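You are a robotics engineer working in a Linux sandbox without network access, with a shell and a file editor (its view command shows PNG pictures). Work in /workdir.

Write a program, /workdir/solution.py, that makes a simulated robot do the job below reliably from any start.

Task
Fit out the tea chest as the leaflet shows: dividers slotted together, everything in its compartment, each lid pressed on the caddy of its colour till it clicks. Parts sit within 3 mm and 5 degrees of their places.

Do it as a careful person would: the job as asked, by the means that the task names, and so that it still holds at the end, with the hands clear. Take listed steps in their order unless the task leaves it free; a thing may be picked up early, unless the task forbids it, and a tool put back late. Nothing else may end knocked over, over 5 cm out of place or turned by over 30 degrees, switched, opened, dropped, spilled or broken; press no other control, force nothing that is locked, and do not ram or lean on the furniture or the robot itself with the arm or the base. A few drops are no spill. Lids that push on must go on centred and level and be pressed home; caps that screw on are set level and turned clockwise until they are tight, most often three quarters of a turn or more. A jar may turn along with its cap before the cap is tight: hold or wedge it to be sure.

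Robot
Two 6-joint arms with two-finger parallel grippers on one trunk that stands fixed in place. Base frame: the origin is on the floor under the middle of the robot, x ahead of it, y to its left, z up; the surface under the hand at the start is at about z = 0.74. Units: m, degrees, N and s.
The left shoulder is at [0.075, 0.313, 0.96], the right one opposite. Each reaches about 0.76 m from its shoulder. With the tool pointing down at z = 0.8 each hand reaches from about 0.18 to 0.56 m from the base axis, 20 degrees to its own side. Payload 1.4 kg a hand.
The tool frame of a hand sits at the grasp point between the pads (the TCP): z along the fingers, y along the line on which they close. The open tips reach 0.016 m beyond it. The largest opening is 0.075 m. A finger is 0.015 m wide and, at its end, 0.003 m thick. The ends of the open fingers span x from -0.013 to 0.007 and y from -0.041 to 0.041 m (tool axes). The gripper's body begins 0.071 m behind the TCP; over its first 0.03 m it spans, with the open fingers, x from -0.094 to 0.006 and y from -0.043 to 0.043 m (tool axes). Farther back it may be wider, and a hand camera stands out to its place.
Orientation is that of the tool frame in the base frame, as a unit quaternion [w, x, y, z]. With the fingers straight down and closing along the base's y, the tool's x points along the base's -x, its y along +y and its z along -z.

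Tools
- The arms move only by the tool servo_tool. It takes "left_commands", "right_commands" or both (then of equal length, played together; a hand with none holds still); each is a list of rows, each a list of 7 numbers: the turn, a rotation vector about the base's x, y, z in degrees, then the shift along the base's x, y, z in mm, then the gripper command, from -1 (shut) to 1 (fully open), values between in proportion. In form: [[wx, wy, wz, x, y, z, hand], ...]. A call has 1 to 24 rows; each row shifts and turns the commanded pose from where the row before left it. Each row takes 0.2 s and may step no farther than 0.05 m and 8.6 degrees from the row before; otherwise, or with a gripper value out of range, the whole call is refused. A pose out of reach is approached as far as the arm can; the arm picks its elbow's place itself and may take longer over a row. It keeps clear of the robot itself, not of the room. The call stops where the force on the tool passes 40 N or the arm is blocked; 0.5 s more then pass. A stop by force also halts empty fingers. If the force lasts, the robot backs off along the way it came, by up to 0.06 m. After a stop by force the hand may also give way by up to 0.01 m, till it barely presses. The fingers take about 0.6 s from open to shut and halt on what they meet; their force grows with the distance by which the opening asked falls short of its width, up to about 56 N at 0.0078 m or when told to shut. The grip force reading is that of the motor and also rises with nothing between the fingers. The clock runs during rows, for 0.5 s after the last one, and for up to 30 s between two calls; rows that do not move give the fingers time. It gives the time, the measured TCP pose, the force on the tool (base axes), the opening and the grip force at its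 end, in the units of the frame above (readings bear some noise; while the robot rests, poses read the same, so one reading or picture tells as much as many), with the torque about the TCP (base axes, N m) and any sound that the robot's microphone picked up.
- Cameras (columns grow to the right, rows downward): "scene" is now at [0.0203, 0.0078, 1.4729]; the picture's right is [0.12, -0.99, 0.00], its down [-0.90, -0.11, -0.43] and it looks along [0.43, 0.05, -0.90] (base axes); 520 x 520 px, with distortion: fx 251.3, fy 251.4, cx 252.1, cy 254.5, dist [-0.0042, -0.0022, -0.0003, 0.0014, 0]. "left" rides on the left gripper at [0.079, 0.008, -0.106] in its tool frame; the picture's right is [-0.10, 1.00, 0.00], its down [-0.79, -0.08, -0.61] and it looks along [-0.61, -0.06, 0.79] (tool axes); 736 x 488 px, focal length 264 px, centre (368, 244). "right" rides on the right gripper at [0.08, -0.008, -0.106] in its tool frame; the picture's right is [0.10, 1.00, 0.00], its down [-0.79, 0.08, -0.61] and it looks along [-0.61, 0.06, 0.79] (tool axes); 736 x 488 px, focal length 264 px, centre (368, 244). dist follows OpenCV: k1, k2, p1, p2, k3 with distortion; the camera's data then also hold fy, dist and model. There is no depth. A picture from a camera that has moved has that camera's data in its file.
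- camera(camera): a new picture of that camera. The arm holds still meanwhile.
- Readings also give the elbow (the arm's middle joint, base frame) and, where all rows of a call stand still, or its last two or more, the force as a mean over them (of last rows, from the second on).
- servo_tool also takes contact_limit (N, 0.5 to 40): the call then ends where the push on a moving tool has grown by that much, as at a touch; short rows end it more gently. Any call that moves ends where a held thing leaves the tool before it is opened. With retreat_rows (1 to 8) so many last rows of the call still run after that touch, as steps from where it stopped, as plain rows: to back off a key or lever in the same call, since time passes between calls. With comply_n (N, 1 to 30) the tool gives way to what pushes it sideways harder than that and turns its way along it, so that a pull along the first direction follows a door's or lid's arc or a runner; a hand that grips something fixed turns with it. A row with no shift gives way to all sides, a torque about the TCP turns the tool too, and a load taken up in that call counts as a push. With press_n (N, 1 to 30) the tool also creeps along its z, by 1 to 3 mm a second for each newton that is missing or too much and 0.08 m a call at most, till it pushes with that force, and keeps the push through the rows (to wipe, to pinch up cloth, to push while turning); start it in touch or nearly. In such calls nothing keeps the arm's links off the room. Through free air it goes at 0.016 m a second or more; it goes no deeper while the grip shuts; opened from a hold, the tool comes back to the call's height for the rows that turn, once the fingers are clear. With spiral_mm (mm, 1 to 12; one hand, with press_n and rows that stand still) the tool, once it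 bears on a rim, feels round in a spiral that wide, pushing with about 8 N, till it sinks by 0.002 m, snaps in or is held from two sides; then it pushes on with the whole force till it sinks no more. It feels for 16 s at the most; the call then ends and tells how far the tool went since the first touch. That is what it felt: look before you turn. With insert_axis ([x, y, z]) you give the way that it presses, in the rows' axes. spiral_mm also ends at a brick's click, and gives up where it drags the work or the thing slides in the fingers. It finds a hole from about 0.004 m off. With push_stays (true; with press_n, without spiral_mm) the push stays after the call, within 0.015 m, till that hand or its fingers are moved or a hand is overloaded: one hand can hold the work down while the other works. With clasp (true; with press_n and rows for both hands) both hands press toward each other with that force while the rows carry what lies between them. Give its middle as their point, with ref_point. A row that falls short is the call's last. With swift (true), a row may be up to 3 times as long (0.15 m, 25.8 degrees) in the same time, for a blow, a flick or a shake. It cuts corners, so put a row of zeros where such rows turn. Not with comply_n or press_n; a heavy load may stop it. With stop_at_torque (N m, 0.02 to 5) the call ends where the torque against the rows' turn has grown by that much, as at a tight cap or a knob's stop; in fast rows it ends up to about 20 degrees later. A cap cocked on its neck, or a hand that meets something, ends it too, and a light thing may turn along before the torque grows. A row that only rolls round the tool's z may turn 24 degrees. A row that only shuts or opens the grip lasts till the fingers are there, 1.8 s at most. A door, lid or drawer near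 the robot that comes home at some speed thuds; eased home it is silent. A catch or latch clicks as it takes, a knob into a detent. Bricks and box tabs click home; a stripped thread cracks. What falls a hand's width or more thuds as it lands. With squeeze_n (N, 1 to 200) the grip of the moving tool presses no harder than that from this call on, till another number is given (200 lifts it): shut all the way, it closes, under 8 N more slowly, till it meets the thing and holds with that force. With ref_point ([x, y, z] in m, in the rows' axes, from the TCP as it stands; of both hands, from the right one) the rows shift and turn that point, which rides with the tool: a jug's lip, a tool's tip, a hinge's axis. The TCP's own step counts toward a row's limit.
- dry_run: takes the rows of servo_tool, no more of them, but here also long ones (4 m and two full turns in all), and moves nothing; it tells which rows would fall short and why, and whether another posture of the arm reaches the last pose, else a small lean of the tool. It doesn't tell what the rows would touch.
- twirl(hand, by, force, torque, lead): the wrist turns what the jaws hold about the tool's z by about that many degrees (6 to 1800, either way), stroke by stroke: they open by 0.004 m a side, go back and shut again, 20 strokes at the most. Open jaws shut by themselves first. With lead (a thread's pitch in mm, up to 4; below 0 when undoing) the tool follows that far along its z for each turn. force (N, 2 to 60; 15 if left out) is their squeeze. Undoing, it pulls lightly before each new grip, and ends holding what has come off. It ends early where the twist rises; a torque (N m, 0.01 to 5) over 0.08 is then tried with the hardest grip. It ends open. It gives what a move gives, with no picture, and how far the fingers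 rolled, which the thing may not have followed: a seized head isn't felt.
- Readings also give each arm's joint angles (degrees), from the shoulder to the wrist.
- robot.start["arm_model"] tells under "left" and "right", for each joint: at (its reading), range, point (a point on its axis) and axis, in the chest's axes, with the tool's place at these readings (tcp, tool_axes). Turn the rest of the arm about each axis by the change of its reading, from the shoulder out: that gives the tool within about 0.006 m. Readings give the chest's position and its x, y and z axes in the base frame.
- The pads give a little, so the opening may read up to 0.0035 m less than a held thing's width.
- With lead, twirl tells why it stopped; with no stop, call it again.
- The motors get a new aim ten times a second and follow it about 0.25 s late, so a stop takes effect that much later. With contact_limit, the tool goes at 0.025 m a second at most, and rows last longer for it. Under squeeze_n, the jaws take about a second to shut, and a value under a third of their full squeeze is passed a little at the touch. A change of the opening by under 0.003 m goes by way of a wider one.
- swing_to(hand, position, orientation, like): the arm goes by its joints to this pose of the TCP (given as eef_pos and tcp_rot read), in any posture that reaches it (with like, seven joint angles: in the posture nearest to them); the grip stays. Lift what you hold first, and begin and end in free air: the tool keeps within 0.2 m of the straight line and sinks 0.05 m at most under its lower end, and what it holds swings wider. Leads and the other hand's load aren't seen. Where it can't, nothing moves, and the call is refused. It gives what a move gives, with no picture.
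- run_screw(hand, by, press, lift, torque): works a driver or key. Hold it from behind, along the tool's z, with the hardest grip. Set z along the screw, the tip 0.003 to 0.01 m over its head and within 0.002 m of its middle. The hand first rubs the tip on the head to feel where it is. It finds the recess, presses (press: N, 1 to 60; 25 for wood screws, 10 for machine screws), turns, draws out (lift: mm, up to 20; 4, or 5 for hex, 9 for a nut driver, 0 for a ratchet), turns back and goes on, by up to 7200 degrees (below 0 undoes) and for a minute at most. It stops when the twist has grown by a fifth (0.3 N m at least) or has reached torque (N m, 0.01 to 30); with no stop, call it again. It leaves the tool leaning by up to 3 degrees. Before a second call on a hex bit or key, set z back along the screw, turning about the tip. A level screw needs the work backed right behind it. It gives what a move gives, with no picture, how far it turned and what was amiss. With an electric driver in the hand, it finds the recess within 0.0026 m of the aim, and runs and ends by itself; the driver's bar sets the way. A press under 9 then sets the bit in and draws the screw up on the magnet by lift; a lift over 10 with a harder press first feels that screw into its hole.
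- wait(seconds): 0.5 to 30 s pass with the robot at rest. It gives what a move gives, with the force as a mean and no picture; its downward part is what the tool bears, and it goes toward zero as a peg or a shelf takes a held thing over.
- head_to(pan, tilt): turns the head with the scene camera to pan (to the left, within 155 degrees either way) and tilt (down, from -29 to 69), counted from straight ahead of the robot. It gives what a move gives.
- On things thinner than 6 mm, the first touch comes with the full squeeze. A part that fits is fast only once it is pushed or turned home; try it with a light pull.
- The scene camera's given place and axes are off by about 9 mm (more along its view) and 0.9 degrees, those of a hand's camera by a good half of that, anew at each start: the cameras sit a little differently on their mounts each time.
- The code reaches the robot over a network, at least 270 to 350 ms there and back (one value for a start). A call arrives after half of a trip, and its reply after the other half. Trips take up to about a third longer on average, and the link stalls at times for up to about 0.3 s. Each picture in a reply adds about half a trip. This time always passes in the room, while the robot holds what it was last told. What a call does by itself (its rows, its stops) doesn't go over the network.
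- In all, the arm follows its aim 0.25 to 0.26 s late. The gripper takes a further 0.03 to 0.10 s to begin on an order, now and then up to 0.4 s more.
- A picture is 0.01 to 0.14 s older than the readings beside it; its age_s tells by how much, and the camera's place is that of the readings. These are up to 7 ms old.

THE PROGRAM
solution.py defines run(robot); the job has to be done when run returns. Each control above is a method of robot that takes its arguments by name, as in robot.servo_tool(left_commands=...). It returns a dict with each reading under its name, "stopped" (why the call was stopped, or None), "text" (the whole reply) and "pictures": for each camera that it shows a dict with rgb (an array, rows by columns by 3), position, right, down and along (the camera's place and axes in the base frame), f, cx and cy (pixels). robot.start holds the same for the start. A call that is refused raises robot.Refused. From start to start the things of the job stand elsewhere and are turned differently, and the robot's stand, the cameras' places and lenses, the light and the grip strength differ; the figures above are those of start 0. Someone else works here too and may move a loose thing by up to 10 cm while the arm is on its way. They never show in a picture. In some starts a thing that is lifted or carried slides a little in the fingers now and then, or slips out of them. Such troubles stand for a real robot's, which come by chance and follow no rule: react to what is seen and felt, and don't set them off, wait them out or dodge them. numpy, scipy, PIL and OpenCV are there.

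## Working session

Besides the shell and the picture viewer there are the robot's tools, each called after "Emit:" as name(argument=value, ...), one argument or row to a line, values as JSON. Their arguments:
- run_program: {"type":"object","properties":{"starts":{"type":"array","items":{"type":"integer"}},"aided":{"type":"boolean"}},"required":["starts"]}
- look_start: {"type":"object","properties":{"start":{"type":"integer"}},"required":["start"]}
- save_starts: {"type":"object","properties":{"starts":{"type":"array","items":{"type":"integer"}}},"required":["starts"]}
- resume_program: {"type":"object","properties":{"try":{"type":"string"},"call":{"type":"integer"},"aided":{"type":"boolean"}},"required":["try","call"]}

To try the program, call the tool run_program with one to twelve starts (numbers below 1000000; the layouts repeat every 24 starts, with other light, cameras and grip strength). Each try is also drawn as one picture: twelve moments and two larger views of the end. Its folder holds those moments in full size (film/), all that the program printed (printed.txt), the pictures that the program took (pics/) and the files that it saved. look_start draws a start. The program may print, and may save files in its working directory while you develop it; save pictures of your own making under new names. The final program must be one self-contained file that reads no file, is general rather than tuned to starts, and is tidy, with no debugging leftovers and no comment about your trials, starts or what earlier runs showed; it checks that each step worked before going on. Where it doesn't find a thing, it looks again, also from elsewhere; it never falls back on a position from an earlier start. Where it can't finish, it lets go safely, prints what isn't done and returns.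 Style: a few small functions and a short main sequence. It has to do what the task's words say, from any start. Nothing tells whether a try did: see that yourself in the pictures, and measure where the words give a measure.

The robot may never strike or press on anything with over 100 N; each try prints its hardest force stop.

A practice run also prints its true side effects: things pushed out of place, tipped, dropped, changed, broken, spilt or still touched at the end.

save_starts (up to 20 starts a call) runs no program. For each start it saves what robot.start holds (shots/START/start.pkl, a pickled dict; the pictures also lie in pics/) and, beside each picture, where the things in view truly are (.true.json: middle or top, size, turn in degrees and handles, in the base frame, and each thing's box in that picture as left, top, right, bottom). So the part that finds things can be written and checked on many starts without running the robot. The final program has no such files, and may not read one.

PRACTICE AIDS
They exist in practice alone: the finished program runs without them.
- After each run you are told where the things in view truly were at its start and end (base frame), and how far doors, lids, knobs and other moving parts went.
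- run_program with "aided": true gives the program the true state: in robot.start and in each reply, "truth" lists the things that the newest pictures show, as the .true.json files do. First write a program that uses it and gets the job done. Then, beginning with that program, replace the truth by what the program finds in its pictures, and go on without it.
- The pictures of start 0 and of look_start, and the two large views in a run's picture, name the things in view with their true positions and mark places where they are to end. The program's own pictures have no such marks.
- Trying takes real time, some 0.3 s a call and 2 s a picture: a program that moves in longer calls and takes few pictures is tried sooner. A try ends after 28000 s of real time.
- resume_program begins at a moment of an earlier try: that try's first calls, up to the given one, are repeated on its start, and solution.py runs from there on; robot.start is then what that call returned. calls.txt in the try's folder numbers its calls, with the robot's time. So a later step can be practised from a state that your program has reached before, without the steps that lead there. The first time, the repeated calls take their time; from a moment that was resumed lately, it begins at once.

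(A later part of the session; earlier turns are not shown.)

```bash
cd /workdir && cat src/c_vision.py
```

```text
# ---------------------------------------------------------------- vision

class Thing:
    def __init__(self, kind, colour, pose=None):
        self.kind, self.colour, self.pose = kind, colour, pose
        self.stowed, self.last_seen, self.searches, self.taken_at = False, None, 0, None
        self.size, self.round = np.array(KINDS[kind][1], float), KINDS[kind][2]

    def __str__(self):
        return f"{self.colour} {self.kind}"

    def lose(self, reason):
        """Notes that the thing has to be looked for. Returns the setback that this is."""
        if self.pose is not None:
            self.last_seen, self.searches = place_of(self.middle()), 0
        self.pose, self.stowed = None, False
        return Setback(f"the {self} {reason}")

    def edges(self, eye):
        return KINDS[self.kind][0](eye, self.colour)

    def middle(self, pose=None):
        return (self.pose if pose is None else pose) @ shift(z=self.size[Z] / 2)

    def corners(self, pose=None):
        """The corners of the box around it, and the middles of the box's long edges."""
        return apply(self.pose if pose is None else pose, np.transpose(grid((-.5, 0, .5), (-.5, .5), (0, 1))) * self.size)

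    def bottom(self, pose):
        """The height of its lowest point."""
        half, up = self.size / 2, abs(pose[Z, :3])
        depth = half[Z] * up[Z] + half[X] * norm(up[:2]) if self.round else half @ up
        return self.middle(pose)[Z, 3] - depth

    def solids(self, pose=None):
        """The boxes or cylinders it is made of: middle pose, half size, whether round."""
        middle = self.middle(pose)
        if self.kind != "chest":
            return [(middle, self.size / 2, self.round)]
        walls = [((x, 0, 0), (5.5, 149, 22.5)) for x in (-59.5, 59.5)]
        walls += [((0, y, 0), (65, 5.5, 22.5)) for y in (-143.5, 143.5)]
        return [(middle @ shift(*at), np.array(half), False) for at, half in walls]


def hidden(eye, points, solids):
    """Which points one of the solids hides from the eye."""
    if not solids:
        return np.zeros(len(points), bool)
    middles, halves, is_round = map(np.array, zip(*solids))
    local = apply(inv(middles), eye[None])[:, 0]
    inward = inv(middles @ turn(Z, is_round * np.degrees(np.arctan2(local[:, Y], local[:, X]))))
    origin = np.moveaxis(apply(inward, points), -1, 0)
    ray = np.moveaxis(apply(inward, eye[None]), -1, 0) - origin + 1e-6
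    centre, half = -origin / ray, halves.T[..., None] / abs(ray)
    first, last = (centre - half).max(0), (centre + half).min(0)
    return (np.maximum(first, 1.5 / norm(points - eye)) < np.minimum(last, 1)).any(0)


def ramp(values, low, high):
    return np.clip((values - low) / (high - low), 0, 1)


class View:
    """A picture with its camera's pose; colours are counted relative to the table's white."""

    def __init__(self, picture, pose, white):
        self.pose, self.focal = pose, picture["f"]
        self.centre = np.array([picture["cx"], picture["cy"]]) - .5
        self.rgb, self.white = picture["rgb"], white
        self.covered = np.zeros(self.rgb.shape[:2], np.uint8)
        self.maps, self.sketches = None, {}

    def patch(self, pixels=((0, 0), (9999, 9999)), margin=0):
        """The part of the picture around the pixels. Only a patch keeps maps, which are large."""
        if self.maps is not None:
            return self
        size = np.array(self.covered.shape[::-1])
        left, top = corner = np.clip(np.min(pixels, 0) - margin, 0, size - 8).astype(int)
        right, bottom = np.clip(np.max(pixels, 0) + margin, corner + 8, size).astype(int)
        patch = copy.copy(self)
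        patch.rgb, patch.covered = self.rgb[top:bottom, left:right], self.covered[top:bottom, left:right]
        patch.centre, patch.maps = self.centre - corner, {}
        return patch

    def glimpse(self, name, points):
        """The named map at the points, read from a small blurred copy."""
        if not self.sketches:
            patch = self.patch()
            self.sketches = {key: patch.map(key, 3)[::4, ::4].copy() for key in (*COLOURS, "curls")}
        return self.sample(self.sketches[name], self.project(points) / 4)

    def project(self, points, poses=np.eye(4)):
        """The pixels of the points, which are given in the frame of a pose or of each of many."""
        seen = (inv(self.pose) @ poses).astype(np.float32)
        x, y, z = np.moveaxis(seen[..., :3, :3] @ np.float32(points).T + seen[..., :3, 3:], -2, 0)
        scale = self.focal / np.maximum(z, 1)
        return np.stack([np.clip(along * scale + np.float32(centre), -2000, 3000)
                         for along, centre in zip((x, y), self.centre)], -1)

    def cast(self, pixels, height):
        """Where the rays through the pixels meet a level plane."""
        flat = (np.asarray(pixels) - self.centre) / self.focal
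        rays = rotate(self.pose, np.concatenate([flat, np.ones_like(flat[..., :1])], -1))
        run = (height - self.pose[Z, 3]) / np.minimum(rays[..., 2:], -1e-3)
        return place_of(self.pose) + rays * run

    @staticmethod
    def sample(image, pixels, outside=0.):
        where = pixels.reshape(-1, pixels.shape[-2], 2).astype(np.float32)
        values = cv2.remap(image, where, None, cv2.INTER_LINEAR, borderValue=(outside,) * 4)
        return values.reshape(pixels.shape[:-1] + image.shape[2:])

    def shows(self, pixels):
        return self.sample(self.covered, pixels, 255) == 0

    def cover(self, tool, opening, margin=5):
        """Marks the pixels that the camera's own hand takes up."""
        sections = finger_sections(opening)
        parts = [finger[k:k + 2].reshape(-1, 3) for finger in sections for k in range(len(FINGER) - 1)]
        parts.append(np.transpose(grid((-94, 6), (-44, 44), (-63, -125))))
        mask = np.zeros(self.covered.shape, np.uint8)
        for corners in parts:
            pixels = np.round(self.project(corners, tool)).astype(np.int32)
            cv2.fillConvexPoly(mask, cv2.convexHull(pixels), 255)
        self.covered = cv2.dilate(mask, np.ones((margin, margin), np.uint8))

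    def map(self, name, blur=0):
        """How much each pixel has the named colour, or else the picture's edges or curls."""
        if (name, blur) not in self.maps:
            if blur:
                result = cv2.GaussianBlur(self.map(name), (0, 0), blur)
            else:
                result = self.colour_map(*COLOURS[name]) if name in COLOURS else getattr(self, name)()
                result[self.covered > 0] *= name == "smooth"
            self.maps[name, blur] = result
        return self.maps[name, blur]

    def smooth(self):
        return cv2.GaussianBlur(self.rgb / np.float32(self.white), (0, 0), .7)

    def edges(self):
        """The direction of each pixel's edge, as the cosine and sine of twice its angle."""
        smooth = np.log(cv2.GaussianBlur(self.map("smooth"), (0, 0), .6) + .06)
        gx, gy = (cv2.Sobel(smooth, -1, *order, scale=1 / 8) for order in ((1, 0), (0, 1)))
        xx, yy, xy = (cv2.transform(a * b, np.ones((1, 3))) for a, b in ((gx, gx), (gy, gy), (gx, gy)))
        return np.dstack([xx - yy, 2 * xy]) / (xx + yy + 6e-4)[..., None]

    def curls(self):
        """Where white things have edges that run in many directions."""
        busy = cv2.GaussianBlur(norm(self.map("edges")), (0, 0), 6) - norm(self.map("edges", 6))
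        return 3 * busy * self.map("white", 6) ** 2

    def colour_map(self, hue, spread, saturation, brightness):
        if "hue" not in self.maps:
            red, green, blue = cv2.split(np.log(self.map("smooth") + .04))
            strength, angle = cv2.cartToPolar(red - (green + blue) / 2, (green - blue) * .866)
            self.maps["hue"] = np.degrees(angle), strength, np.exp(cv2.max(red, cv2.max(green, blue))) - .04
        angle, strength, value = self.maps["hue"]
        off = np.abs(angle - hue % 360)
        result = ramp(np.minimum(off, 360 - off), 2 * spread, spread)
        for measure, (low, high) in ((strength, saturation), (value, brightness)):
            result *= ramp(measure, low - .2 * abs(low), low + .2 * abs(low)) * ramp(measure, 1.2 * high, .8 * high)
        return result


class Outline:
    """The edge samples of a shape at a pose, without those that solids hide from the camera."""

    def __init__(self, view, edges_of, pose, solids=()):
        eye = apply(inv(pose), place_of(view.pose))
        points, along, outward, colours = np.split(np.vstack(edges_of(eye)), [3, 6, 9], 1)
        across = unit(np.cross(along, points - eye))
        across *= np.where(np.sum(across * outward, 1) < 0, -1, 1)[:, None]
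        keep = ~hidden(place_of(view.pose), apply(pose, points), solids)
        keep &= norm(np.cross(along, unit(points - eye))) > .25
        self.total, self.points, self.colours = len(points), points[keep], colours[keep, 0]
        self.across = (across * norm(points - eye)[:, None] / view.focal)[keep]

    def thin(self, count):
        step = len(self.points) // count + 1
        self.points, self.colours, self.across = self.points[::step], self.colours[::step], self.across[::step]
        self.total /= step

    def groups(self):
        return [(name, self.colours == k) for k, name in enumerate(COLOURS) if k in self.colours]

    def rough_score(self, view, poses, blur):
        """How well the blurred picture bears out each of many poses."""
        inner, outer = (view.project(self.points + side * blur * self.across, poses)
                        for side in (-1, 1))
        nx, ny = np.moveaxis(outer - inner, -1, 0)
        edge = view.sample(view.map("edges", blur * .6), (inner + outer) / 2)
        score = ((edge[..., 0] * (nx * nx - ny * ny) + edge[..., 1] * 2 * nx * ny) / (nx * nx + ny * ny + 1e-6)).sum(-1)
        for colour, group in self.groups():
            image = view.map(colour, blur * .6)
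            contrast = view.sample(image, inner[:, group]) - view.sample(image, outer[:, group])
            score += contrast.sum(-1) * (.3 if colour in ("white", "grey", "dark") else 1.5)
        return score / self.total

    def match(self, view, pose, reach):
        """Looks across each sample for an edge. Gives its normal, offset, weight and colour."""
        pixels = view.project(self.points, pose)
        normals = unit(view.project(self.points + self.across, pose) - pixels)
        offsets = np.arange(-reach - 1, reach + 1.1, .5)
        track = pixels[:, None] + normals[:, None] * offsets[:, None]
        aside = normals[:, None, ::-1] * [-1.2, 1.2]
        strips = np.array([view.sample(view.map("smooth"), track + k * aside) for k in (-1, 0, 1)])
        profile = strips.mean(0)
        slope = norm(profile[:, 2:] - profile[:, :-2])
        slant = norm(strips[2] - strips[0])[:, 2:-2] / 2.4
        left, here, right = slope[:, :-2], slope[:, 1:-1], slope[:, 2:]
        strength = here / (profile[:, 2:-2].mean(-1) + .15)
        merit = (here >= left) * (here > right) * (here > 2 * slant) * ramp(strength, .012, .03)
        merit *= strength / (strength + .1) * np.exp(-.5 * (offsets[2:-2] / reach) ** 2)
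        tint = np.full(len(pixels), np.nan)
        for colour, group in self.groups():
            inner, outer = (view.sample(view.map(colour), track[group, 2:-2] + k * normals[group, None])
                            for k in (-2, 2))
            merit[group] *= .6 / reach + np.clip(inner - outer, 0, 1)
            tint[group] = inner[:, inner.shape[1] // 2]
        at = np.arange(len(pixels)), merit.argmax(1)
        bulge = np.maximum(2 * here[at] - left[at] - right[at], 1e-6)
        offset = offsets[2:-2][at[1]] + .25 * (right[at] - left[at]) / bulge
        clear = view.shows(track)
        middle = len(offsets) // 2
        shown = clear[:, middle - 4:middle + 5].all(1)
        weight = shown * clear[at[0], at[1] + 2] * (merit[at] > 0) * np.maximum(ramp(strength[at], 0, .08), .3)
        if reach > 4:
            weight *= np.where(np.isnan(tint), .1, ramp(merit[at], 0, .3))
        return pixels, normals, np.where(weight > 0, offset, 0), weight, shown, tint


class Fit:
    """Fits a shape's edges to a picture.

    The shape may shift and turn about the pivot by about the given spread: six numbers, or
    the spread that an earlier fit has left.
    The result has the pose, the share of the samples that show, the share of these that
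    lie on an edge (support) and have their colour (tint), and the remaining spread.
    """

    def __init__(self, view, edges_of, start, pivot, spread, solids=()):
        self.edges_of, self.solids = edges_of, solids
        self.pivot, self.lever = pivot, inv(pivot) @ start
        self.prior = np.diag(spread) if np.ndim(spread) == 1 else spread
        self.pose, self.offset, self.spread = start, np.zeros(6), self.prior
        self.shown = self.support = self.tint = self.quality = 0.
        outline = Outline(view, edges_of, start, solids)
        if len(outline.points) < 8:
            return
        pixels = view.project(outline.points, start)
        swing = view.project(outline.points, self.pose_at(self.prior)) - pixels
        swing = np.median(norm(swing), 1).max()
        self.view = view.patch(pixels, 25 + 2.5 * swing)
        self.search(outline, swing)
        for reach in (20, 14, 8, 4, 3, 2, 2):
            if reach <= max(4, min(1.5 * swing, np.linalg.eigvalsh(np.cov(pixels.T))[0] ** .5 / 2)):
                self.refine(reach)

    def pose_at(self, offsets):
        return self.pivot @ twist(offsets) @ self.lever

    def found(self):
        """Whether the shape shows where it was expected to be."""
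        return self.support > .48 and self.tint > .15 and self.shown > .1

    def search(self, outline, swing):
        outline.thin(70)
        random, best = np.random.default_rng(0), np.zeros((1, 6))
        for count, width in ((800, 1.2), (350, .3), (200, .12)):
            offsets = best[np.arange(count) % len(best)] + random.normal(size=(count, 6)) @ self.prior * width
            offsets = np.vstack([best, offsets])
            blur = 6 if swing * width > 18 else 3 if swing * width > 5 else 1.5
            score = outline.rough_score(self.view, self.pose_at(offsets), blur)
            best = offsets[np.argsort(.004 * norm(offsets @ inv(self.prior)) ** 2 - score)[:10]]
        self.offset, self.pose = best[0], self.pose_at(best[0])

    def refine(self, reach):
        outline = Outline(self.view, self.edges_of, self.pose, self.solids)
        if len(outline.points) < 8:
            return
        pixels, normals, found, weight, shown, tint = outline.match(self.view, self.pose, reach)
        stiffness = inv(self.prior.T @ self.prior)
        for _ in range(4):
            poses = self.pose_at(self.offset + .1 * np.eye(7, 6))
            moved = np.sum((self.view.project(outline.points, poses) - pixels) * normals, -1)
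            miss, slopes = found - moved[6], (moved[:6] - moved[6]) / .1
            trust = weight / (1 + (miss / (reach * .2)) ** 2) / (reach * .3) ** 2
            information = (slopes * trust) @ slopes.T + stiffness
            pull = slopes @ (trust * miss) - stiffness @ self.offset
            self.offset = self.offset + np.linalg.solve(information, pull)
        self.pose = self.pose_at(self.offset)
        self.spread = np.linalg.cholesky(inv(information) + np.diag([.1] * 3 + [.01] * 3)).T
        self.shown = shown.sum() / outline.total
        self.support = np.sum((weight > 0) & (abs(miss) < .8)) / max(shown.sum(), 12)
        tint = tint[shown & ~np.isnan(tint)]
        self.tint = tint.sum() / max(len(tint), 4)
        self.quality = self.support * (.3 + .7 * ramp(self.tint, .1, .6))
        self.debug = (pixels - self.view.centre, normals, found, weight, shown, miss)
```

```bash
cd /workdir && cat src/d_arm.py
```

```text
# ---------------------------------------------------------------- arms

TABLE, MAT = 740., 8.
CRUISE = TABLE + 92
# By how many degrees each joint trails its command through friction, and gives under 1 N m.
FRICTION = np.array([.15, .38, .3, .3, .24, .19])
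SOFTNESS = np.array([1., 1, 1, 4.2, 4.2, 4.2])
# What may be amiss with an arm: joint offsets, the seat of its hand, the seat of its base.
ERROR_SPREAD = np.array([.8, 1, 1, 4, 3, 4, 1, 1, .7, .3, .3, .2, 10, 2.5, 4, .25, .8, .01])
PARKED = np.array([-8., -22, 112, 78, 90, -8])


def camera_pose(picture):
    pose = shift(*np.multiply(picture["position"], 1000))
    axes = np.transpose([picture[axis] for axis in ("right", "down", "along")])
    pose[:3, :3] = Rotation.from_matrix(axes).as_matrix()
    return pose


def white_of(rgb):
    pixels = rgb[::4, ::4].reshape(-1, 3).astype(float)
    brightness = pixels.sum(1)
    return np.median(pixels[brightness >= np.percentile(brightness, 85)], 0)


class Arm:
    """One arm. Its methods take and give true poses; joint angles are as they are read."""

    def __init__(self, robot, name, side):
        self.robot, self.name, self.side = robot, name, side
        self.error = np.zeros(len(ERROR_SPREAD))
        self.grip, self.load, self.white, self.clicked = 1., None, None, False
        self.tried = []
        self.take_reading(robot.start)
        self.aim, self.command, self.drift = self.joints, self.joints, np.zeros(6)
        self.given_mount = inv(forward(side, self.joints)) @ camera_pose(robot.start["pictures"][name])
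        self.mount = self.given_mount

    def take_reading(self, reply):
        w, x, y, z = reply[f"{self.name}_tcp_rot"]
        pose = shift(*np.multiply(reply[f"{self.name}_eef_pos"], 1000))
        pose[:3, :3] = Rotation.from_quat([x, y, z, w]).as_matrix()
        self.joints = inverse(self.side, pose)[0]
        self.opening = reply[f"{self.name}_grip_width"] * 1000
        self.force = np.array(reply[f"{self.name}_force"])
        self.reply = reply
        if self.load:
            self.load[0].pose = self.tool @ self.load[1]

    @staticmethod
    def joint_errors(joints, error):
        """By how much the joints truly differ from their readings: offsets, and sag."""
        out = np.sin(np.radians(np.cumsum(joints[..., 1:4], -1) - [0, ELBOW_BEND, 0]))
        return error[:6] + out @ [[0, .57, 0, 0, 0, 0], [0, .3, .15, 0, 0, 0], [0, 0, .1, .7, 0, 0]]

    def base_error(self, error):
        return shift(*shoulder(self.side)) @ twist(error[12:]) @ shift(*-shoulder(self.side))

    def tool_at(self, joints, error=None):
        error = self.error if error is None else error
        true = joints + self.joint_errors(joints, error)
        return self.base_error(error) @ forward(self.side, true) @ twist(error[6:12])

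    @property
    def tool(self):
        return self.tool_at(self.joints)

    def joints_for(self, tool):
        """The joint readings for the pose(s), and the margin left to the arm's limits."""
        tool = inv(self.base_error(self.error)) @ tool @ inv(twist(self.error[6:12]))
        true, slack = inverse(self.side, tool)
        joints = true - self.joint_errors(true - self.joint_errors(true, self.error), self.error)
        room = np.minimum(joints - LOWEST, HIGHEST - joints).min(-1) - 3
        return joints, np.minimum(np.minimum(room, slack - 2), joints[..., 2] - ELBOW_BEND - 6)

    def drawn_in(self, tool, margin=0):
        """The pose, drawn toward the shoulder as far as it takes to reach it with the margin."""
        inward = unit((shoulder(self.side) - place_of(tool)) * [1, 1, 0])
        poses = shift(*np.outer(inward, np.arange(0, 150, 2))) @ tool
        margins = self.joints_for(poses)[1]
        return poses[np.argmax(margins > (margin if margins.max() > margin else 0))]

    def staleness(self, tools):
        """How much each of the poses is like one that has been tried for the same part."""
        return sum(np.exp(-norm(step_between(tools, tried) / [40, 40, 40, 25, 25, 25]) ** 2) for tried in self.tried)

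    def points(self):
        """Points on the hand and on what it holds, in the tool frame."""
        points = hand_points(self.opening)
        if self.load:
            thing, hold = self.load
            points = np.vstack([points, thing.corners(hold)])
        return points

    def bottom(self, tool):
        return apply(tool, self.points())[..., Z].min(-1)

    def send(self, path):
        """Commands a list of joint angles, and makes sure of the load."""
        path = [self.command, *path]
        path = [self.command] + [row for a, b in zip(path, path[1:]) for row in self.swing(a, b, 48, 8.4)]
        poses = forward(self.side, np.array(path))
        rows = [[*map(float, step[3:]), *map(float, step[:3]), self.grip]
                for step in step_between(poses[:-1], poses[1:])]
        for first in range(0, len(rows), 24):
            try:
                reply = self.robot.servo_tool(**{f"{self.name}_commands": rows[first:first + 24]})
            except self.robot.Refused as refusal:
                self.rebase()
                raise Setback(f"a move of the {self.name} arm was refused: {refusal}")
            self.take_reading(reply)
            self.command = path[min(first + 24, len(rows))]
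            self.clicked |= "snap" in reply["text"] or "click" in reply["text"]
            trouble = reply["stopped"] or "out of reach" in reply["text"] and "out of reach"
            if trouble:
                self.rebase()
            if self.load and self.opening < .7 * self.load[0].size[Y] - 1.5:
                thing, self.load = self.load[0], None
                raise thing.lose("has slipped out")
            if trouble:
                raise Setback(f"the {self.name} arm fell short: {trouble}")

    def rebase(self):
        """Lets the place where the arm has come to rest count as its aim."""
        self.aim, self.command = self.joints, self.joints + self.drift

    def push(self, path):
        """Leads the joints along a path, each commanded ahead by what friction holds back."""
        commands = []
        for joints in path:
            self.drift = np.clip(self.drift + 8 * (joints - self.aim), -FRICTION, FRICTION)
            self.aim = joints
            commands.append(joints + self.drift)
        self.send(commands + commands[-1:])

    def move(self, path):
        """Follows a path through free air."""
        self.push(path)
        miss = step_between(self.tool, self.tool_at(self.aim))
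        LOG('  move', self.name, len(path), 'miss', -miss, 'F', self.force)
        self.rebase()
        if norm(miss[:3]) > 35:
            raise Setback(f"the {self.name} arm did not get where it was sent")

    def swing(self, start, end, pace=36., turning=7.):
        """Rows that lead by the joints from start to end."""
        for count in itertools.count(1):
            path = np.linspace(start, end, count + 1)
            poses = forward(self.side, path)
            steps = step_between(poses[:-1], poses[1:])
            if norm(steps[:, :3]).max() <= pace and norm(steps[:, 3:]).max() <= turning:
                return list(path[1:])

    def line(self, start, goal, pace):
        """Rows that lead straight from the joint angles at start to the goal pose."""
        pose = self.tool_at(start)
        step = step_between(pose, goal)
        count = int(max(norm(step[:3]) / pace, norm(step[3:]) / min(6, pace / 2))) + 1
        path = [start]
        for k in range(1, count + 1):
            path += self.swing(path[-1], self.joints_for(self.drawn_in(stepped(pose, step * k / count)))[0])
        return path[1:]

    def raised(self, tool, height):
        return self.drawn_in(shift(z=max(0, height - self.bottom(tool))) @ tool, 6)

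    def route(self, goal):
        """Rows that lead up, over all that stands on the table, and down to the goal."""
        for height in CRUISE + np.arange(0, 120, 15):
            up, over = (self.raised(pose, height) for pose in (self.tool_at(self.aim), goal))
            across = self.swing(self.joints_for(up)[0], self.joints_for(over)[0])
            if self.bottom(self.tool_at(np.array(across))).min() > CRUISE - 4:
                break
        rise = self.line(self.aim, up, 25)
        rise += rise[-1:] * (len(rise) > 1)
        descent = self.line(across[-1], goal, 20)
        return rise + across + across[-1:] * (len(descent) > 1) + descent

    def travel(self, goal):
        self.move(self.route(goal))

    def slide(self, goal, pace=12.):
        self.move(self.line(self.aim, goal, pace))

    def settle(self, goal, within=.7, tries=6):
        """Nudges the load, or else the fingertips, to the goal; the height may be less exact."""
        points = self.load[0].corners(self.load[1]) if self.load else np.array([[0, 0, 16.]])
        for _ in range(tries):
            miss = apply(goal, points) - apply(self.tool, points)
            if (np.maximum(norm(miss[:, :2]), abs(miss[:, Z]) - 1.3) < within + norm(points) / 200).all():
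                break
            aim = self.drawn_in(shift(z=-np.clip(miss[:, Z].mean(), -.7, .7)) @ goal)
            self.send([self.command + .8 * (self.joints_for(aim)[0] - self.joints)])
            self.drift = np.clip(self.command - self.joints, -FRICTION, FRICTION)
            self.rebase()
            LOG('    nudge', step_between(goal, self.tool))

    def lean(self, *goals, pace=6.):
        """Aims at goals, one after the other, that something may be in the way of."""
        path = [self.aim]
        for goal in goals:
            path += self.line(path[-1], goal, pace)
        self.push(path[1:])
        LOG('  lean', self.name, len(path) - 1, 'miss', step_between(goals[-1], self.tool), 'F', self.force, self.reply[f'{self.name}_wrist_torque'])

    def press(self, force):
        """Pushes straight down with the force, till the next move."""
        give = SOFTNESS * np.degrees(jacobian(self.side, self.joints)[Z]) * -force / 1000
        self.send([*np.linspace(self.command, self.aim + self.drift + give, 7)[[1, 2, 3, 4, 5, 6, 6, 6]]])
        LOG('  press', force, 'miss', step_between(self.tool_at(self.aim), self.tool), 'F', self.force, self.clicked)

    def park(self):
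        if abs(self.joints - PARKED).max() > 3:
            self.travel(self.tool_at(PARKED))

    def holding(self, pose):
        """The tool pose at which the load has the given pose."""
        return pose @ inv(self.load[1])

        """The opening that the fingers take with the next move."""
        self.grip = float(np.clip(2 * opening / FULL_OPENING - 1, -1, 1))

    def grip_now(self, opening):
        self.set_grip(opening)
        self.push([self.aim])

    def look(self):
        picture = self.robot.camera(camera=self.name)["pictures"][self.name]
        self.joints = inverse(self.side, camera_pose(picture) @ inv(self.given_mount))[0]
        if self.load:
            self.load[0].pose = self.tool @ self.load[1]
        if self.white is None:
            self.white = white_of(picture["rgb"])
        view = View(picture, self.tool @ self.mount, self.white)
        view.cover(self.tool, self.opening)
        view.arm, view.joints = self, self.joints
        return view
```

```bash
cd /workdir && cat src/e_survey.py src/f_detect.py
```

```text
# ---------------------------------------------------------------- getting to know the place

def find_chest(robot):
    """The chest, roughly, as the scene camera sees it."""
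    picture = robot.camera(camera="scene")["pictures"]["scene"]
    view = View(picture, camera_pose(picture), white_of(picture["rgb"])).patch()
    chest = Thing("chest", "brown")
    fits = [Fit(view, chest.edges, start, start, (60, 60, 8, 1, 1, 5))
            for start in shift(*grid((430, 570), (-150, 0, 150)), TABLE)]
    best = max(fits, key=lambda fit: fit.quality)
    LOG('scene chest', untwist(best.pose), best.quality)
    if best.quality < .4:
        raise Setback("the chest is not to be seen")
    chest.pose = shift(*best.pose[:2, 3], TABLE) @ turn(Z, heading_of(best.pose))
    return chest


def vantages(arm, chest, lowest=CRUISE + 10):
    """Many tool poses that the arm reaches, well above the table and short of the leaflet."""
    bearing, out, height, aim, tilt, roll = RANDOM.uniform(
        (-75, 200, lowest + 15, -100, -20, -15), (40, 600, 1030, 100, 50, 15), (6000, 6)).T
    tools = (shift(*shoulder(arm.side)[:2], height) @ turn(Z, arm.side * bearing) @ shift(x=out)
             @ pointing(aim, tilt) @ turn(X, roll))
    tools = tools[arm.joints_for(tools)[1] > 6]
    points = apply(tools, hand_points(FULL_OPENING)[::3])
    middle = place_of(chest.pose)
    return tools[(points[..., Z].min(1) > lowest) & (points[..., X].min(1) > 150)
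                 & (points[..., X].max(1) < middle[X] + 130)
                 & (abs(points[..., Y] - middle[Y]).max(1) < 530)
                 & ((points[..., Y] * arm.side).min(1) > -150)]


def in_sight(arm, tools, points, margin=15):
    """For each tool pose, which points the open hand's camera would show."""
    picture = arm.robot.start["pictures"][arm.name]
    view = View(picture, np.eye(4), 1.)
    view.cover(inv(arm.mount), FULL_OPENING, 2 * margin)
    view.covered[:margin] = view.covered[:, :margin] = view.covered[:, -margin:] = 255
    return view.shows(view.project(points, inv(tools @ arm.mount)))


def find_fingers(arm, view):
    """Sets the camera's place on the hand by the look of the fingers."""
    view.covered[:] = 0
    start = view.pose @ inv(arm.given_mount)
    fit = Fit(view, lambda eye: finger_edges(arm.opening), start, view.pose, (5, 5, 6, .4, .4, .4))
    LOG('fingers', arm.name, fit.offset, fit.support)
    return fit.support, inv(fit.pose) @ view.pose


def adjust(arms, chest, sightings):
    """Finds the arms' errors and the chest's pose that best explain where it was seen."""
    size = len(ERROR_SPREAD)
    first = np.array([*chest.pose[:2, 3], heading_of(chest.pose)])

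    def unpack(values):
        x, y, heading = first + values[-3:]
        return values[:-3].reshape(-1, size), shift(x, y, TABLE) @ turn(Z, heading)

    def misses(values):
        errors, pose = unpack(values)
        result = [(errors / ERROR_SPREAD).ravel(), values[-3:] / [30, 30, 5]]
        for arm, error in zip(arms, errors):
            if sightings[arm]:
                joints, seen = map(np.array, zip(*sightings[arm]))
                miss = untwist(inv(arm.tool_at(joints, error)) @ pose @ inv(arm.mount @ seen))
                miss = miss / [1.5, 1.5, 1.5, .3, .3, .3]
                result.append((miss / (1 + (miss / 3) ** 2) ** .25).ravel())
        return np.concatenate(result)

    solution = least_squares(misses, np.concatenate([arm.error for arm in arms] + [np.zeros(3)]))
    errors, chest.pose = unpack(solution.x)
    for arm, error in zip(arms, errors):
        arm.error = error
    return np.sqrt(np.mean(solution.fun[2 * size + 3:] ** 2))


def calibrate(arms, chest):
    """Shows each hand's camera the chest from several postures. Returns the pictures."""
    sightings, views = {arm: [] for arm in arms}, []
    corners = np.transpose(grid((-65, 0, 65), (-149, -75, 0, 75, 149), (0, 45)))
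    for arm in arms:
        visited, mounts = [], []
        while len(sightings[arm]) < 6 and len(visited) < 10:
            tools = vantages(arm, chest, CRUISE + (10 if len(sightings[arm]) > 1 else 40))
            shown = in_sight(arm, tools, apply(chest.pose, corners), 25).mean(1)
            distance = norm(place_of(tools @ arm.mount) - place_of(chest.pose))
            joints = arm.joints_for(tools)[0]
            novelty = np.min([norm((joints - other) * [2, 2, 2, 1.5, 1, .5])
                              for other in visited or [joints]], 0)
            choice = np.argmax(np.minimum(novelty, 110) + 500 * shown - np.maximum(distance, 300) * .8)
            visited.append(joints[choice])
            arm.travel(tools[choice])
            view = arm.look()
            mounts.append(find_fingers(arm, view))
            arm.mount = max(mounts, key=lambda mount: mount[0])[1]
            view.pose = arm.tool @ arm.mount
            view.cover(arm.tool, arm.opening)
            turns = 4.5 if len(sightings[arm]) < 2 else 2
            fit = Fit(view, chest.edges, chest.pose, view.pose, (12, 12, 12, turns, turns, turns))
            fit = Fit(view, chest.edges, fit.pose, fit.pose, (6, 6, 10, 3, 3, 3))
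            views.append(view)
            if fit.quality > .7 and fit.shown > .6:
                sightings[arm].append((arm.joints, inv(view.pose) @ fit.pose))
                misfit = adjust(arms, chest, sightings)
                LOG('calib', arm.name, shown[choice], distance[choice], fit.quality, fit.shown, 'misfit', misfit)
        LOG('error', arm.name, arm.error, place_of(arm.mount) - place_of(arm.given_mount), untwist(chest.pose))
        if len(sightings[arm]) < 4:
            raise Setback(f"the {arm.name} camera does not make out the chest")
        arm.park()
    for view in views:
        view.pose = view.arm.tool_at(view.joints) @ view.arm.mount
    return views


def survey(arms, chest, spots, views=()):
    """Takes pictures until each of the spots has been seen twice from near by."""
    def coverage(arm, tools):
        rays = place_of(tools @ arm.mount)[:, None] - spots
        steepness = unit(rays)[..., Z]
        return (in_sight(arm, tools, spots) * ramp(norm(rays), 520, 340)
                * ramp(steepness, .4, .65) * ramp(steepness, 1.02, .94))

    views = list(views)
    wanted = np.full(len(spots), 1.7)
    for view in views:
        wanted -= coverage(view.arm, view.arm.tool_at(view.joints[None]))[0]
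    for arm in arms:
        own = (spots[:, Y] - chest.pose[Y, 3] / 2) * arm.side > 0
        if not own.any():
            continue
        tools = vantages(arm, chest)
        offered = coverage(arm, tools) * own
        for _ in range(6):
            gain = np.minimum(offered, np.maximum(wanted, 0)).sum(1) - norm(arm.joints_for(tools)[0] - arm.joints) * 2e-4 * own.sum()
            choice = np.argmax(gain)
            LOG('survey', arm.name, gain[choice], np.maximum(wanted, 0)[own].sum())
            if gain[choice] < .015 * own.sum():
                break
            arm.travel(tools[choice])
            views.append(arm.look())
            wanted -= coverage(arm, tools[choice:choice + 1])[0]
            offered[norm(place_of(tools) - place_of(tools[choice])) < 50] = 0
        arm.park()
    return views


def table_spots(chest):
    x, y = grid(np.arange(-215, 300, 35), np.arange(-525, 526, 35))
    spots = np.stack([x, y, np.full(len(x), 30)], 1)
    return spots[(x < 200) | (abs(y) > 190)] + place_of(chest.pose)


# ---------------------------------------------------------------- finding things

def solids_of(things, but=()):
    return [solid for thing in things if thing.pose is not None and thing not in but
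            for solid in thing.solids()]


def distances(points, solids):
    """About how far each point is from the nearest of the solids; below zero inside."""
    columns = np.ascontiguousarray(points.reshape(-1, 3).T)
    nearest = np.full(columns.shape[1], 1e3)
    for middle, half, is_round in solids:
        x, y, z = abs(middle[:3, :3].T @ (columns - middle[:3, 3:]))
        aside = np.sqrt(x * x + y * y) - half[X] if is_round else np.maximum(x - half[X], y - half[Y])
        nearest = np.minimum(nearest, np.maximum(aside, z - half[Z]))
    return nearest.reshape(points.shape[:-1])


def clearness(view, points):
    """How good a look the view has at each point."""
    rays = place_of(view.pose) - points
    return (view.shows(view.project(points)) * ramp(norm(rays), 750, 200) ** 2
            * ramp(unit(rays)[..., Z], .2, .6))


def likely_spots(views, thing, region):
    """The spots in the region where the views agree best on the thing's colour."""
    spots = np.stack(grid(*(np.linspace(low, high, int(min((high - low) / 5, 180))) for low, high in region),
                          [TABLE + 4 + thing.size[Z] * .6]), -1)
    votes, weights = 0, .15
    for view in views:
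        weight, points = clearness(view, spots), spots
        if thing.kind == "caddy":
            points = spots + unit((place_of(view.pose) - spots) * [1, 1, 0]) * thing.size[X] / 2
        vote = view.glimpse("curls" if thing.colour == "white" else thing.colour, points)
        if thing.kind == "caddy":
            vote *= .4 + 2 * view.glimpse("dark", spots + [0, 0, thing.size[Z] * .35])
        votes, weights = votes + weight * vote, weights + weight
    votes, best = votes / weights, []
    while votes.max() > .04 and len(best) < 60:
        best.append(spots[np.argmax(votes)])
        votes[norm(spots - best[-1]) < 30] = 0
    return best


def rests(thing, toppled):
    """The attitudes in which a thing may rest, each with the height of its middle."""
    width, depth, height = thing.size
    if not toppled:
        headings = [0] if thing.round else np.arange(0, 90 if width == depth else 180, 30)
        return [(turn(Z, heading), height / 2) for heading in headings]
    lying = [(turn(Z, heading) @ turn(X, 90), depth / 2) for heading in np.arange(0, 360, 30)]
    return lying + [(turn(X, 180), height / 2)] * (thing.kind == "lid")


def in_rack(thing, pose):
    """An upright divider stands in a rack on a mat; pictures tell little of its height."""
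    return "divider" in thing.kind and lean_of(pose) < 10


def fit_thing(view, thing, pose, slack, lean, solids, heading=None, height=4):
    """Fits a thing that may have shifted by the slack and leant by the angle from the pose."""
    heading = heading or lean
    if in_rack(thing, pose):
        pose, lean, height = shift(*pose[:2, 3], TABLE + MAT) @ turn(Z, heading_of(pose)), .2, .5
    pivot = shift(*place_of(thing.middle(pose))) @ turn(Z, heading_of(pose))
    return Fit(view, thing.edges, pose, pivot, (*np.broadcast_to(slack, 2), height, lean, lean, heading), solids)


def refit(view, thing, pose, slack, solids, height=4):
    """Fits a thing anew. It counts as upright unless a lean fits clearly better."""
    leaning = fit_thing(view, thing, pose, slack, 1.5 if "divider" in thing.kind else 4, solids, height=height)
    if lean_of(pose) > 45 or "divider" in thing.kind:
        return leaning
    top = place_of(pose @ shift(z=thing.size[Z] * .75))
    level = shift(*top) @ turn(Z, heading_of(pose)) @ shift(z=-thing.size[Z] * .75)
    upright = fit_thing(view, thing, level, slack, .4, solids, 4, height)
    return max(upright, leaning, key=lambda fit: fit.quality + .06 * (fit is upright))


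def best_views(views, points, solids, count=3):
    merits = [np.mean(clearness(view, points) * ~hidden(place_of(view.pose), points, solids)) for view in views]
    return [views[k] for k in np.argsort(merits)[::-1][:count] if merits[k] > .04]


def overlaps(thing, pose, solids):
    return distances(place_of(thing.middle(pose)), solids) < min(thing.size) / 2


def examine(views, thing, spot, toppled, solids):
    """The pose near a spot that fits the thing best, and how well the clearest views agree."""
    slack = (14 + max(thing.size[X] - 50, 0) / 3, 14)
    starts = [shift(*spot[:2], TABLE + 4 + height) @ attitude @ shift(z=-thing.size[Z] / 2)
              for attitude, height in rests(thing, toppled)]
    best = None, 0
    for view in best_views(views, spot + CIRCLE[::5] * max(thing.size) * .6, solids, 2):
        patch = view.patch(view.project(spot + CIRCLE * (max(thing.size) + 25)), 30)
        fits = [fit_thing(patch, thing, start, slack, 6, solids, 12) for start in starts]
        fits = [fit for fit in fits if not overlaps(thing, fit.pose, solids)]
        for fit in sorted(fits, key=lambda fit: -fit.quality * fit.shown ** .3)[:2]:
            if fit.quality < .3:
                continue
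            checks = [refit(other, thing, fit.pose, (slack[X] - 11, 3), solids, 3)
                      for other in best_views(views, thing.corners(fit.pose), solids)]
            quality = np.average([check.quality for check in checks] + [0],
                                 weights=[check.shown for check in checks] + [.15])
            if quality > best[1]:
                best = max(checks, key=lambda check: check.quality * check.shown).pose, quality
        if best[1] > .65:
            break
    return best


def detect(views, things, wanted, region):
    """Looks in the views for the wanted things, surest first; those it finds get their poses."""
    spots, results = {}, {}
    for least, toppled in itertools.product((.66, .54, .42), (False, True)):
        for thing in wanted:
            if thing.pose is not None or toppled and thing.size[Z] < 50 and thing.last_seen is None:
                continue
            solids = solids_of(things)
            if str(thing) not in spots:
                spots[str(thing)] = likely_spots(views, thing, region)
            free = [spot for spot in spots[str(thing)] if distances(spot, solids) > 12]
            best = None, least - .15 * (thing.kind == "long divider")
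            for spot in free[:2 if least > .6 and toppled else 7]:
                key = str(thing), toppled, *spot
                if key not in results or results[key][1] and overlaps(thing, results[key][0], solids):
                    results[key] = examine(views, thing, spot, toppled, solids)
                    LOG('examine', thing, toppled, spot, results[key][1], '' if results[key][0] is None else untwist(thing.middle(results[key][0])))
                if results[key][1] > best[1] and not overlaps(thing, results[key][0], solids):
                    best = results[key]
                if best[1] > .66:
                    break
            thing.pose = best[0]


def table_bounds(views, chest):
    """The lowest and the highest corner of the room over the table, found by its pale top."""
    bounds = np.array([place_of(chest.pose)] * 2) + [[0, 0, 0], [0, 0, 1000]]
    for end, axis in itertools.product((0, 1), (X, Y)):
        out, aside = grid(np.arange(170, 800, 4), np.arange(-150, 151, 50) * (3 - 2 * axis))
        points = place_of(chest.pose) + np.outer(out * (2 * end - 1), np.eye(3)[axis]) + np.outer(aside, np.eye(3)[1 - axis])
        weights = np.array([clearness(view, points) for view in views])
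        pale = np.sum(weights * [view.glimpse("white", points) for view in views], 0)
        excess = (2 * pale - weights.sum(0) - .01) / (weights.sum(0) + .01)
        bounds[end, axis] += (2 * end - 1) * (170 + 4 * np.argmax(np.cumsum(excess.reshape(-1, 7).sum(1))))
    return bounds
```

```bash
cd /workdir && cat src/g_plan.py src/h_bench.py
```

```text
# ---------------------------------------------------------------- planning grips

PINCH = 8.
# For each kind: the height of the fingertips over its foot, and the places along it to grip.
GRIPS = {"long divider": (22, (0, -56, -112)), "short divider": (22, (-29,)), "carton": (42, (0,)),
         "caddy": (41, (0,)), "jar": (43, (0,)), "lid": (2.5, (0,))}
PICK_GAP, RELEASE_GAP = 18., 7.
RELAY_COST = 4.
BODY_FRONT = 170.


def ways_to_hold(thing):
    """Tool poses in the thing's frame, and what speaks against each.

    A thing is held by its top, or by the very fingertips if it is far off, or by its side.
    """
    def by_top(tilts, pinch, height, along=0):
        attitudes = pointing(0, tilts) @ shift(z=-pinch)
        tips = apply(attitudes, finger_sections(0)[0, 0])[..., Z].min(1)
        return shift(x=along, z=height - tips) @ attitudes

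    height, places = GRIPS[thing.kind]
    groups = [(by_top(np.arange(-40, 71, 5), PINCH, height, along), rank) for rank, along in enumerate(places)]
    if "divider" not in thing.kind:
        tilts = np.arange(48, 57) if thing.kind == "lid" else np.arange(58, 75, 2)
        groups += [(by_top(tilts, pinch, thing.size[Z] - 8), pinch - 8) for pinch in (13, 19, 25)]
    if "divider" not in thing.kind and lean_of(thing.pose) > 45:
        groups += [(shift(z=thing.size[Z] * .58) @ pointing(0, np.arange(-175, 180, 10)) @ shift(z=-PINCH - 3), 0)]
    return np.concatenate([ways for ways, _ in groups]), np.concatenate([[cost] * len(ways) for ways, cost in groups])


def spun(thing, pose):
    """The poses in which the thing looks the same; of a round one, the first has a level y."""
    if not thing.round:
        return pose @ turn(Z, np.arange(0, 360, 90 if thing.size[X] == thing.size[Y] else 180))
    level = np.degrees(np.arctan2(pose[Z, Y], pose[Z, X]))
    return pose @ turn(Z, level + np.arange(0, 360, 10))


def grip_costs(bench, arm, thing, pose, ways):
    """For each way to hold the thing at the pose: the best tool pose, and how awkward it is.

    The cost is endless where the arm does not reach or the hand would touch something.
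    """
    tools = spun(thing, pose) @ ways[:, None]
    points = hand_points(thing.size[Y] + bench.gap_at(pose))
    allowance = 5 * ramp(points[:, Z], -15, -70)
    low, high = (BODY_FRONT, bench.bounds[0, Y] - 150, min(thing.bottom(pose), TABLE + 10)), bench.bounds[1]
    parked = place_of(bench.other(arm).tool_at(PARKED))
    costs = np.full(tools.shape[:2], np.inf)
    joints, margins = arm.joints_for(tools)
    usable = (margins > 0) & (apply(tools, points[::5])[..., Z].min(-1) > low[Z])
    usable &= norm((place_of(tools) - parked)[..., :2]) > 180
    if usable.any():
        points = apply(tools[usable], points)
        near = [solid for solid in bench.solids(thing) if distances(place_of(pose), [solid]) < 200]
        x, y, z = np.moveaxis(points, -1, 0)
        room = np.minimum.reduce([high[X] - x, x - low[X], high[Y] - y, y - low[Y], 3 * (z - low[Z])])
        room[z < CRUISE] = np.minimum(room[z < CRUISE], distances(points[z < CRUISE], near))
        room = (room - allowance).min(-1)
        costs[usable] = (np.where(room > 0, 8 * np.exp(-room / 2.5), np.inf) + 8 * np.exp(-margins[usable] / 5)
                         + ((180 - lean_of(tools[usable])) / 40) ** 2 + abs(joints[usable][:, 5]) / 300
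                         + 1.5 * arm.staleness(tools[usable]))
    return tools[np.arange(len(ways)), costs.argmin(1)], costs.min(1)


def stops_for(bench, thing):
    """Poses in which the thing may be put down on the free strip in front of the chest."""
    if "divider" in thing.kind:
        return []
    spots = apply(bench.chest.pose, np.transpose(grid((-175, -125), np.arange(-130, 131, 65), [20])))
    spots = spots[(distances(spots, bench.solids(thing)) > 45) & (spots[:, X] > bench.bounds[0, X] + 40)]
    places = [(spot, rest) for spot in spots for rest in rests(thing, False)]
    if lean_of(thing.pose) > 45:
        places += [(spot, rest) for spot in spots[1:4] for rest in rests(thing, True)[:12]]
    return [shift(*spot[:2], TABLE + height) @ attitude @ shift(z=-thing.size[Z] / 2)
            for spot, (attitude, height) in places]


class Plan:
    """How a thing best gets to its goal: at once, or by way of stops on the table."""

    def __init__(self, bench, thing, goal):
        self.bench, self.thing = bench, thing
        self.ways, self.penalties = ways_to_hold(thing)
        self.poses = [goal] + stops_for(bench, thing)
        costs = np.array([[self.putting(arm, k, self.ways)[1] + self.penalties for arm in bench.arms]
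                          for k in range(len(self.poses))])
        self.remaining = np.array([0] + [np.inf] * (len(costs) - 1))
        for _ in range(4):
            self.onward = (costs + self.remaining[:, None, None]).min(0)
            self.remaining[1:] = RELAY_COST + (costs[1:] + self.onward).min((1, 2))

    def putting(self, arm, k, ways):
        tools, costs = grip_costs(self.bench, arm, self.thing, self.poses[k], ways)
        if k == 0:
            costs = 2 * costs + 20 * ramp(180 - lean_of(tools), 30, 70)
        return tools, costs

    def taking(self, arm):
        """What it costs to begin with this arm, the way to hold the thing, and the tool pose."""
        tools, costs = grip_costs(self.bench, arm, self.thing, self.thing.pose, self.ways)
        costs += self.penalties + self.onward[self.bench.arms.index(arm)]
        return costs.min(), self.ways[costs.argmin()], tools[costs.argmin()]

    def destination(self, arm):
        """Where the arm had best put the thing as it now holds it, and whether that is the goal."""
        options = [self.putting(arm, k, inv(arm.load[1])[None]) for k in range(len(self.poses))]
        costs = np.array([cost[0] for _, cost in options]) + np.minimum(self.remaining, 99)
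        if np.isinf(costs.min()):
            raise Setback(f"the {arm.name} hand has no way to put the {self.thing} down")
        return options[costs.argmin()][0][0] @ arm.load[1], costs.argmin() == 0


# ---------------------------------------------------------------- the bench

FLOOR, DEPTH, LID_SEAT = 7.7, 37.7, 50.
TOLERANCE = 2.
IN_PLANE = np.array([1, 0, 1, 0, 1, 0])
TEAS = ("green", "yellow", "red", "blue", "purple")
ROW = (112, 56, 0, -56, -112)
# The leaflet, in its order: what goes where in the chest.
LEAFLET = (
    [("long divider", "wood", shift(z=FLOOR) @ turn(Z, 90))]
    + [("short divider", "wood", shift(0, y, FLOOR)) for y in (-84, -28, 28, 84)]
    + [("caddy", tea, shift(28, y, FLOOR)) for tea, y in zip(TEAS, ROW)]
    + [("lid", tea, shift(28, y, FLOOR + LID_SEAT)) for tea, y in zip(TEAS, ROW)]
    + [("carton", "pink", shift(-28, 0, FLOOR))]
    + [("jar", colour, shift(-28, y, FLOOR))
       for colour, y in (("amber", -112), ("white", -56), ("white", 56), ("amber", 112))])


class Slot:
    """A place in the chest, and the part that has been put there."""

    def __init__(self, kind, colour, place):
        self.kind, self.colour, self.place, self.part = kind, colour, place, None
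        self.tries = self.amendments = 0

    def __str__(self):
        return f"{self.colour} {self.kind} at y = {self.place[Y, 3]:.0f} mm"

    def filled(self):
        return self.part is not None and self.part.stowed

    def miss(self, chest):
        """How far the part is off its place, in mm; a degree counts as 0.6 mm."""
        off = inv(chest.pose @ self.place) @ self.part.pose
        heading = 0 if self.part.round else abs((heading_of(off) + 45) % 90 - 45)
        return max(norm(place_of(off)), .6 * lean_of(off), .6 * heading)

    def done(self, chest):
        """Whether the part sits well enough. A caddy is centred when it gets its lid."""
        allowed = TOLERANCE + self.amendments / 3 + 3 * (self.kind == "caddy")
        return self.filled() and self.miss(chest) < allowed


class Bench:
    """The arms, and what is known of the table: the chest, the parts, and their slots."""

    def __init__(self, robot):
        self.arms = [Arm(robot, "left", 1), Arm(robot, "right", -1)]
        self.slots = [Slot(*entry) for entry in LEAFLET]
        self.parts = [Thing(kind, colour) for kind, colour, _ in LEAFLET]
        self.robot, self.chest, self.bounds, self.chest_lost = robot, None, None, False

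    def get_to_know(self):
        """Calibrates the arms, and finds the chest, the table's edges and the parts."""
        for arm in self.arms:
            arm.park()
        self.chest = find_chest(self.robot)
        views = survey(self.arms, self.chest, table_spots(self.chest), calibrate(self.arms, self.chest))
        self.bounds = table_bounds(views, self.chest)
        detect(views, [self.chest] + self.parts, self.parts, self.region().T)
        LOG('bounds', self.bounds - place_of(self.chest.pose), 'missing', [str(part) for part in self.parts if part.pose is None])

    def region(self):
        """The part of the table where things may lie."""
        return np.minimum(self.bounds[:, :2] + [[15, 35], [-35, -35]], 860)

    def clear_view(self):
        for arm in self.arms:
            if not arm.load:
                arm.set_grip(FULL_OPENING)
            arm.park()

    def search(self, thing):
        """Looks for a thing around where it was last seen, or else for all loose ones anew."""
        spots, region, wanted = table_spots(self.chest), self.region(), [thing]
        if thing.last_seen is not None and thing.searches % 2 == 0:
            spots = spots[norm((spots - thing.last_seen)[:, :2]) < 140]
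            region = np.clip(thing.last_seen[:2] + [[-180], [180]], *region)
        else:
            wanted = [part for part in self.parts if not part.stowed]
        thing.searches += 1
        self.clear_view()
        views = survey(self.arms, self.chest, spots)
        for part in wanted:
            part.pose = None
        detect(views, [self.chest] + self.parts, wanted, region.T)
        LOG('search', thing, None if thing.pose is None else untwist(thing.pose))
        if thing.pose is None:
            raise Setback(f"the {thing} is not to be seen")

    def search_chest(self):
        self.clear_view()
        self.set_chest(find_chest(self.robot).pose)
        self.chest_lost = False

    def other(self, arm):
        return self.arms[arm is self.arms[0]]

    def part(self, kind, colour):
        return next(part for part in self.parts if (part.kind, part.colour) == (kind, colour))

    def solids(self, *but):
        return solids_of([self.chest] + self.parts, but)

    def screens(self, view, *but):
        """All that may hide something from a hand's camera, the other hand included."""
        other = self.other(view.arm)
        return self.solids(*but) + hand_solids(other.tool, other.opening)

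    def gap_at(self, pose):
        """By how much the fingers may open wider than a thing at the pose."""
        inside = (abs(place_of(inv(self.chest.pose) @ pose))[:2] < self.chest.size[:2] / 2).all()
        return RELEASE_GAP if inside else PICK_GAP

    def set_chest(self, pose):
        for part in self.parts:
            if part.stowed:
                part.pose = pose @ inv(self.chest.pose) @ part.pose
        self.chest.pose = pose

    def dividers(self):
        return [part for part in self.parts if part.stowed and "divider" in part.kind]

    def chest_edges(self, eye):
        """The edges of the chest, and the far top edges of the dividers in it."""
        edges = self.chest.edges(eye)
        for part in self.dividers():
            seat = inv(self.chest.pose) @ part.pose
            away = -np.sign(apply(inv(seat), eye)[Y])
            ends = apply(seat, np.array([(x * part.size[X], 2 * away, part.size[Z]) for x in (-.47, .47)]))
            edges += line(*ends, seat[:3, Y] * away, part.colour)
        return edges

    def chest_in(self, view):
        """The chest's pose as the picture shows it."""
        start = shift(*self.chest.pose[:2, 3], TABLE) @ turn(Z, heading_of(self.chest.pose))
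        screens = self.screens(view, self.chest, *self.dividers())
        for slack in (4, 12, 30):
            fit = Fit(view, self.chest_edges, start, start, (slack, slack, 2.5, .6, .6, slack / 4), screens)
            LOG('  chest', view.arm.name, fit.offset, 'q', fit.quality, 'shown', fit.shown, norm(fit.spread.T))
            SHOW(view, fit, 'chest')
            if fit.quality > .6:
                return fit.pose
        self.chest_lost = True
        raise Setback("the chest is not where it was")

    def look_at_chest(self, arm):
        view = arm.look()
        self.set_chest(self.chest_in(view))
        return view

    def sight(self, view, thing, slack, height):
        """Takes a thing's pose from a picture."""
        fit = refit(view, thing, thing.pose, slack, self.screens(view, thing), height)
        LOG('  sight', thing, step_between(thing.pose, fit.pose), 'q', fit.support, fit.tint, 'shown', fit.shown, norm(fit.spread.T))
        SHOW(view, fit, str(thing))
        if not fit.found():
            raise thing.lose("is not where it was")
        thing.pose = fit.pose

    def measure(self, arm, watcher=None):
        """Takes from pictures where the chest is, and how the arm's load sits in its fingers.

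        A watcher's side view adds how the load has slid and turned between the pads.
        """
        view, thing = self.look_at_chest(arm), arm.load[0]
        start, pinch = arm.tool @ twist(untwist(arm.load[1]) * IN_PLANE), arm.tool @ shift(z=PINCH)
        if watcher:
            side = watcher.look()
            side.pose = self.chest.pose @ inv(self.chest_in(side)) @ side.pose
        for spread in ((3, .7, 3, .6, 4, .6), (8, 1, 8, 1, 12, 1)):
            fit = Fit(view, thing.edges, start, pinch, spread, self.screens(view, thing))
            LOG('  load', thing, fit.offset, 'q', fit.support, fit.tint, 'shown', fit.shown, norm(fit.spread.T))
            SHOW(view, fit, 'load')
            if watcher:
                fit = Fit(side, thing.edges, fit.pose if fit.found() else start, pinch,
                          spread * IN_PLANE + .01, self.screens(side, thing))
                LOG('  side', thing, fit.offset, 'q', fit.support, fit.tint, 'shown', fit.shown, norm(fit.spread.T))
                SHOW(side, fit, 'load')
            if fit.found():
                thing.pose, arm.load = fit.pose, (thing, inv(arm.tool) @ fit.pose)
                TRUTH('held', self, thing)
                return view
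        raise Setback(f"the {thing} is not to be seen in the fingers")
```

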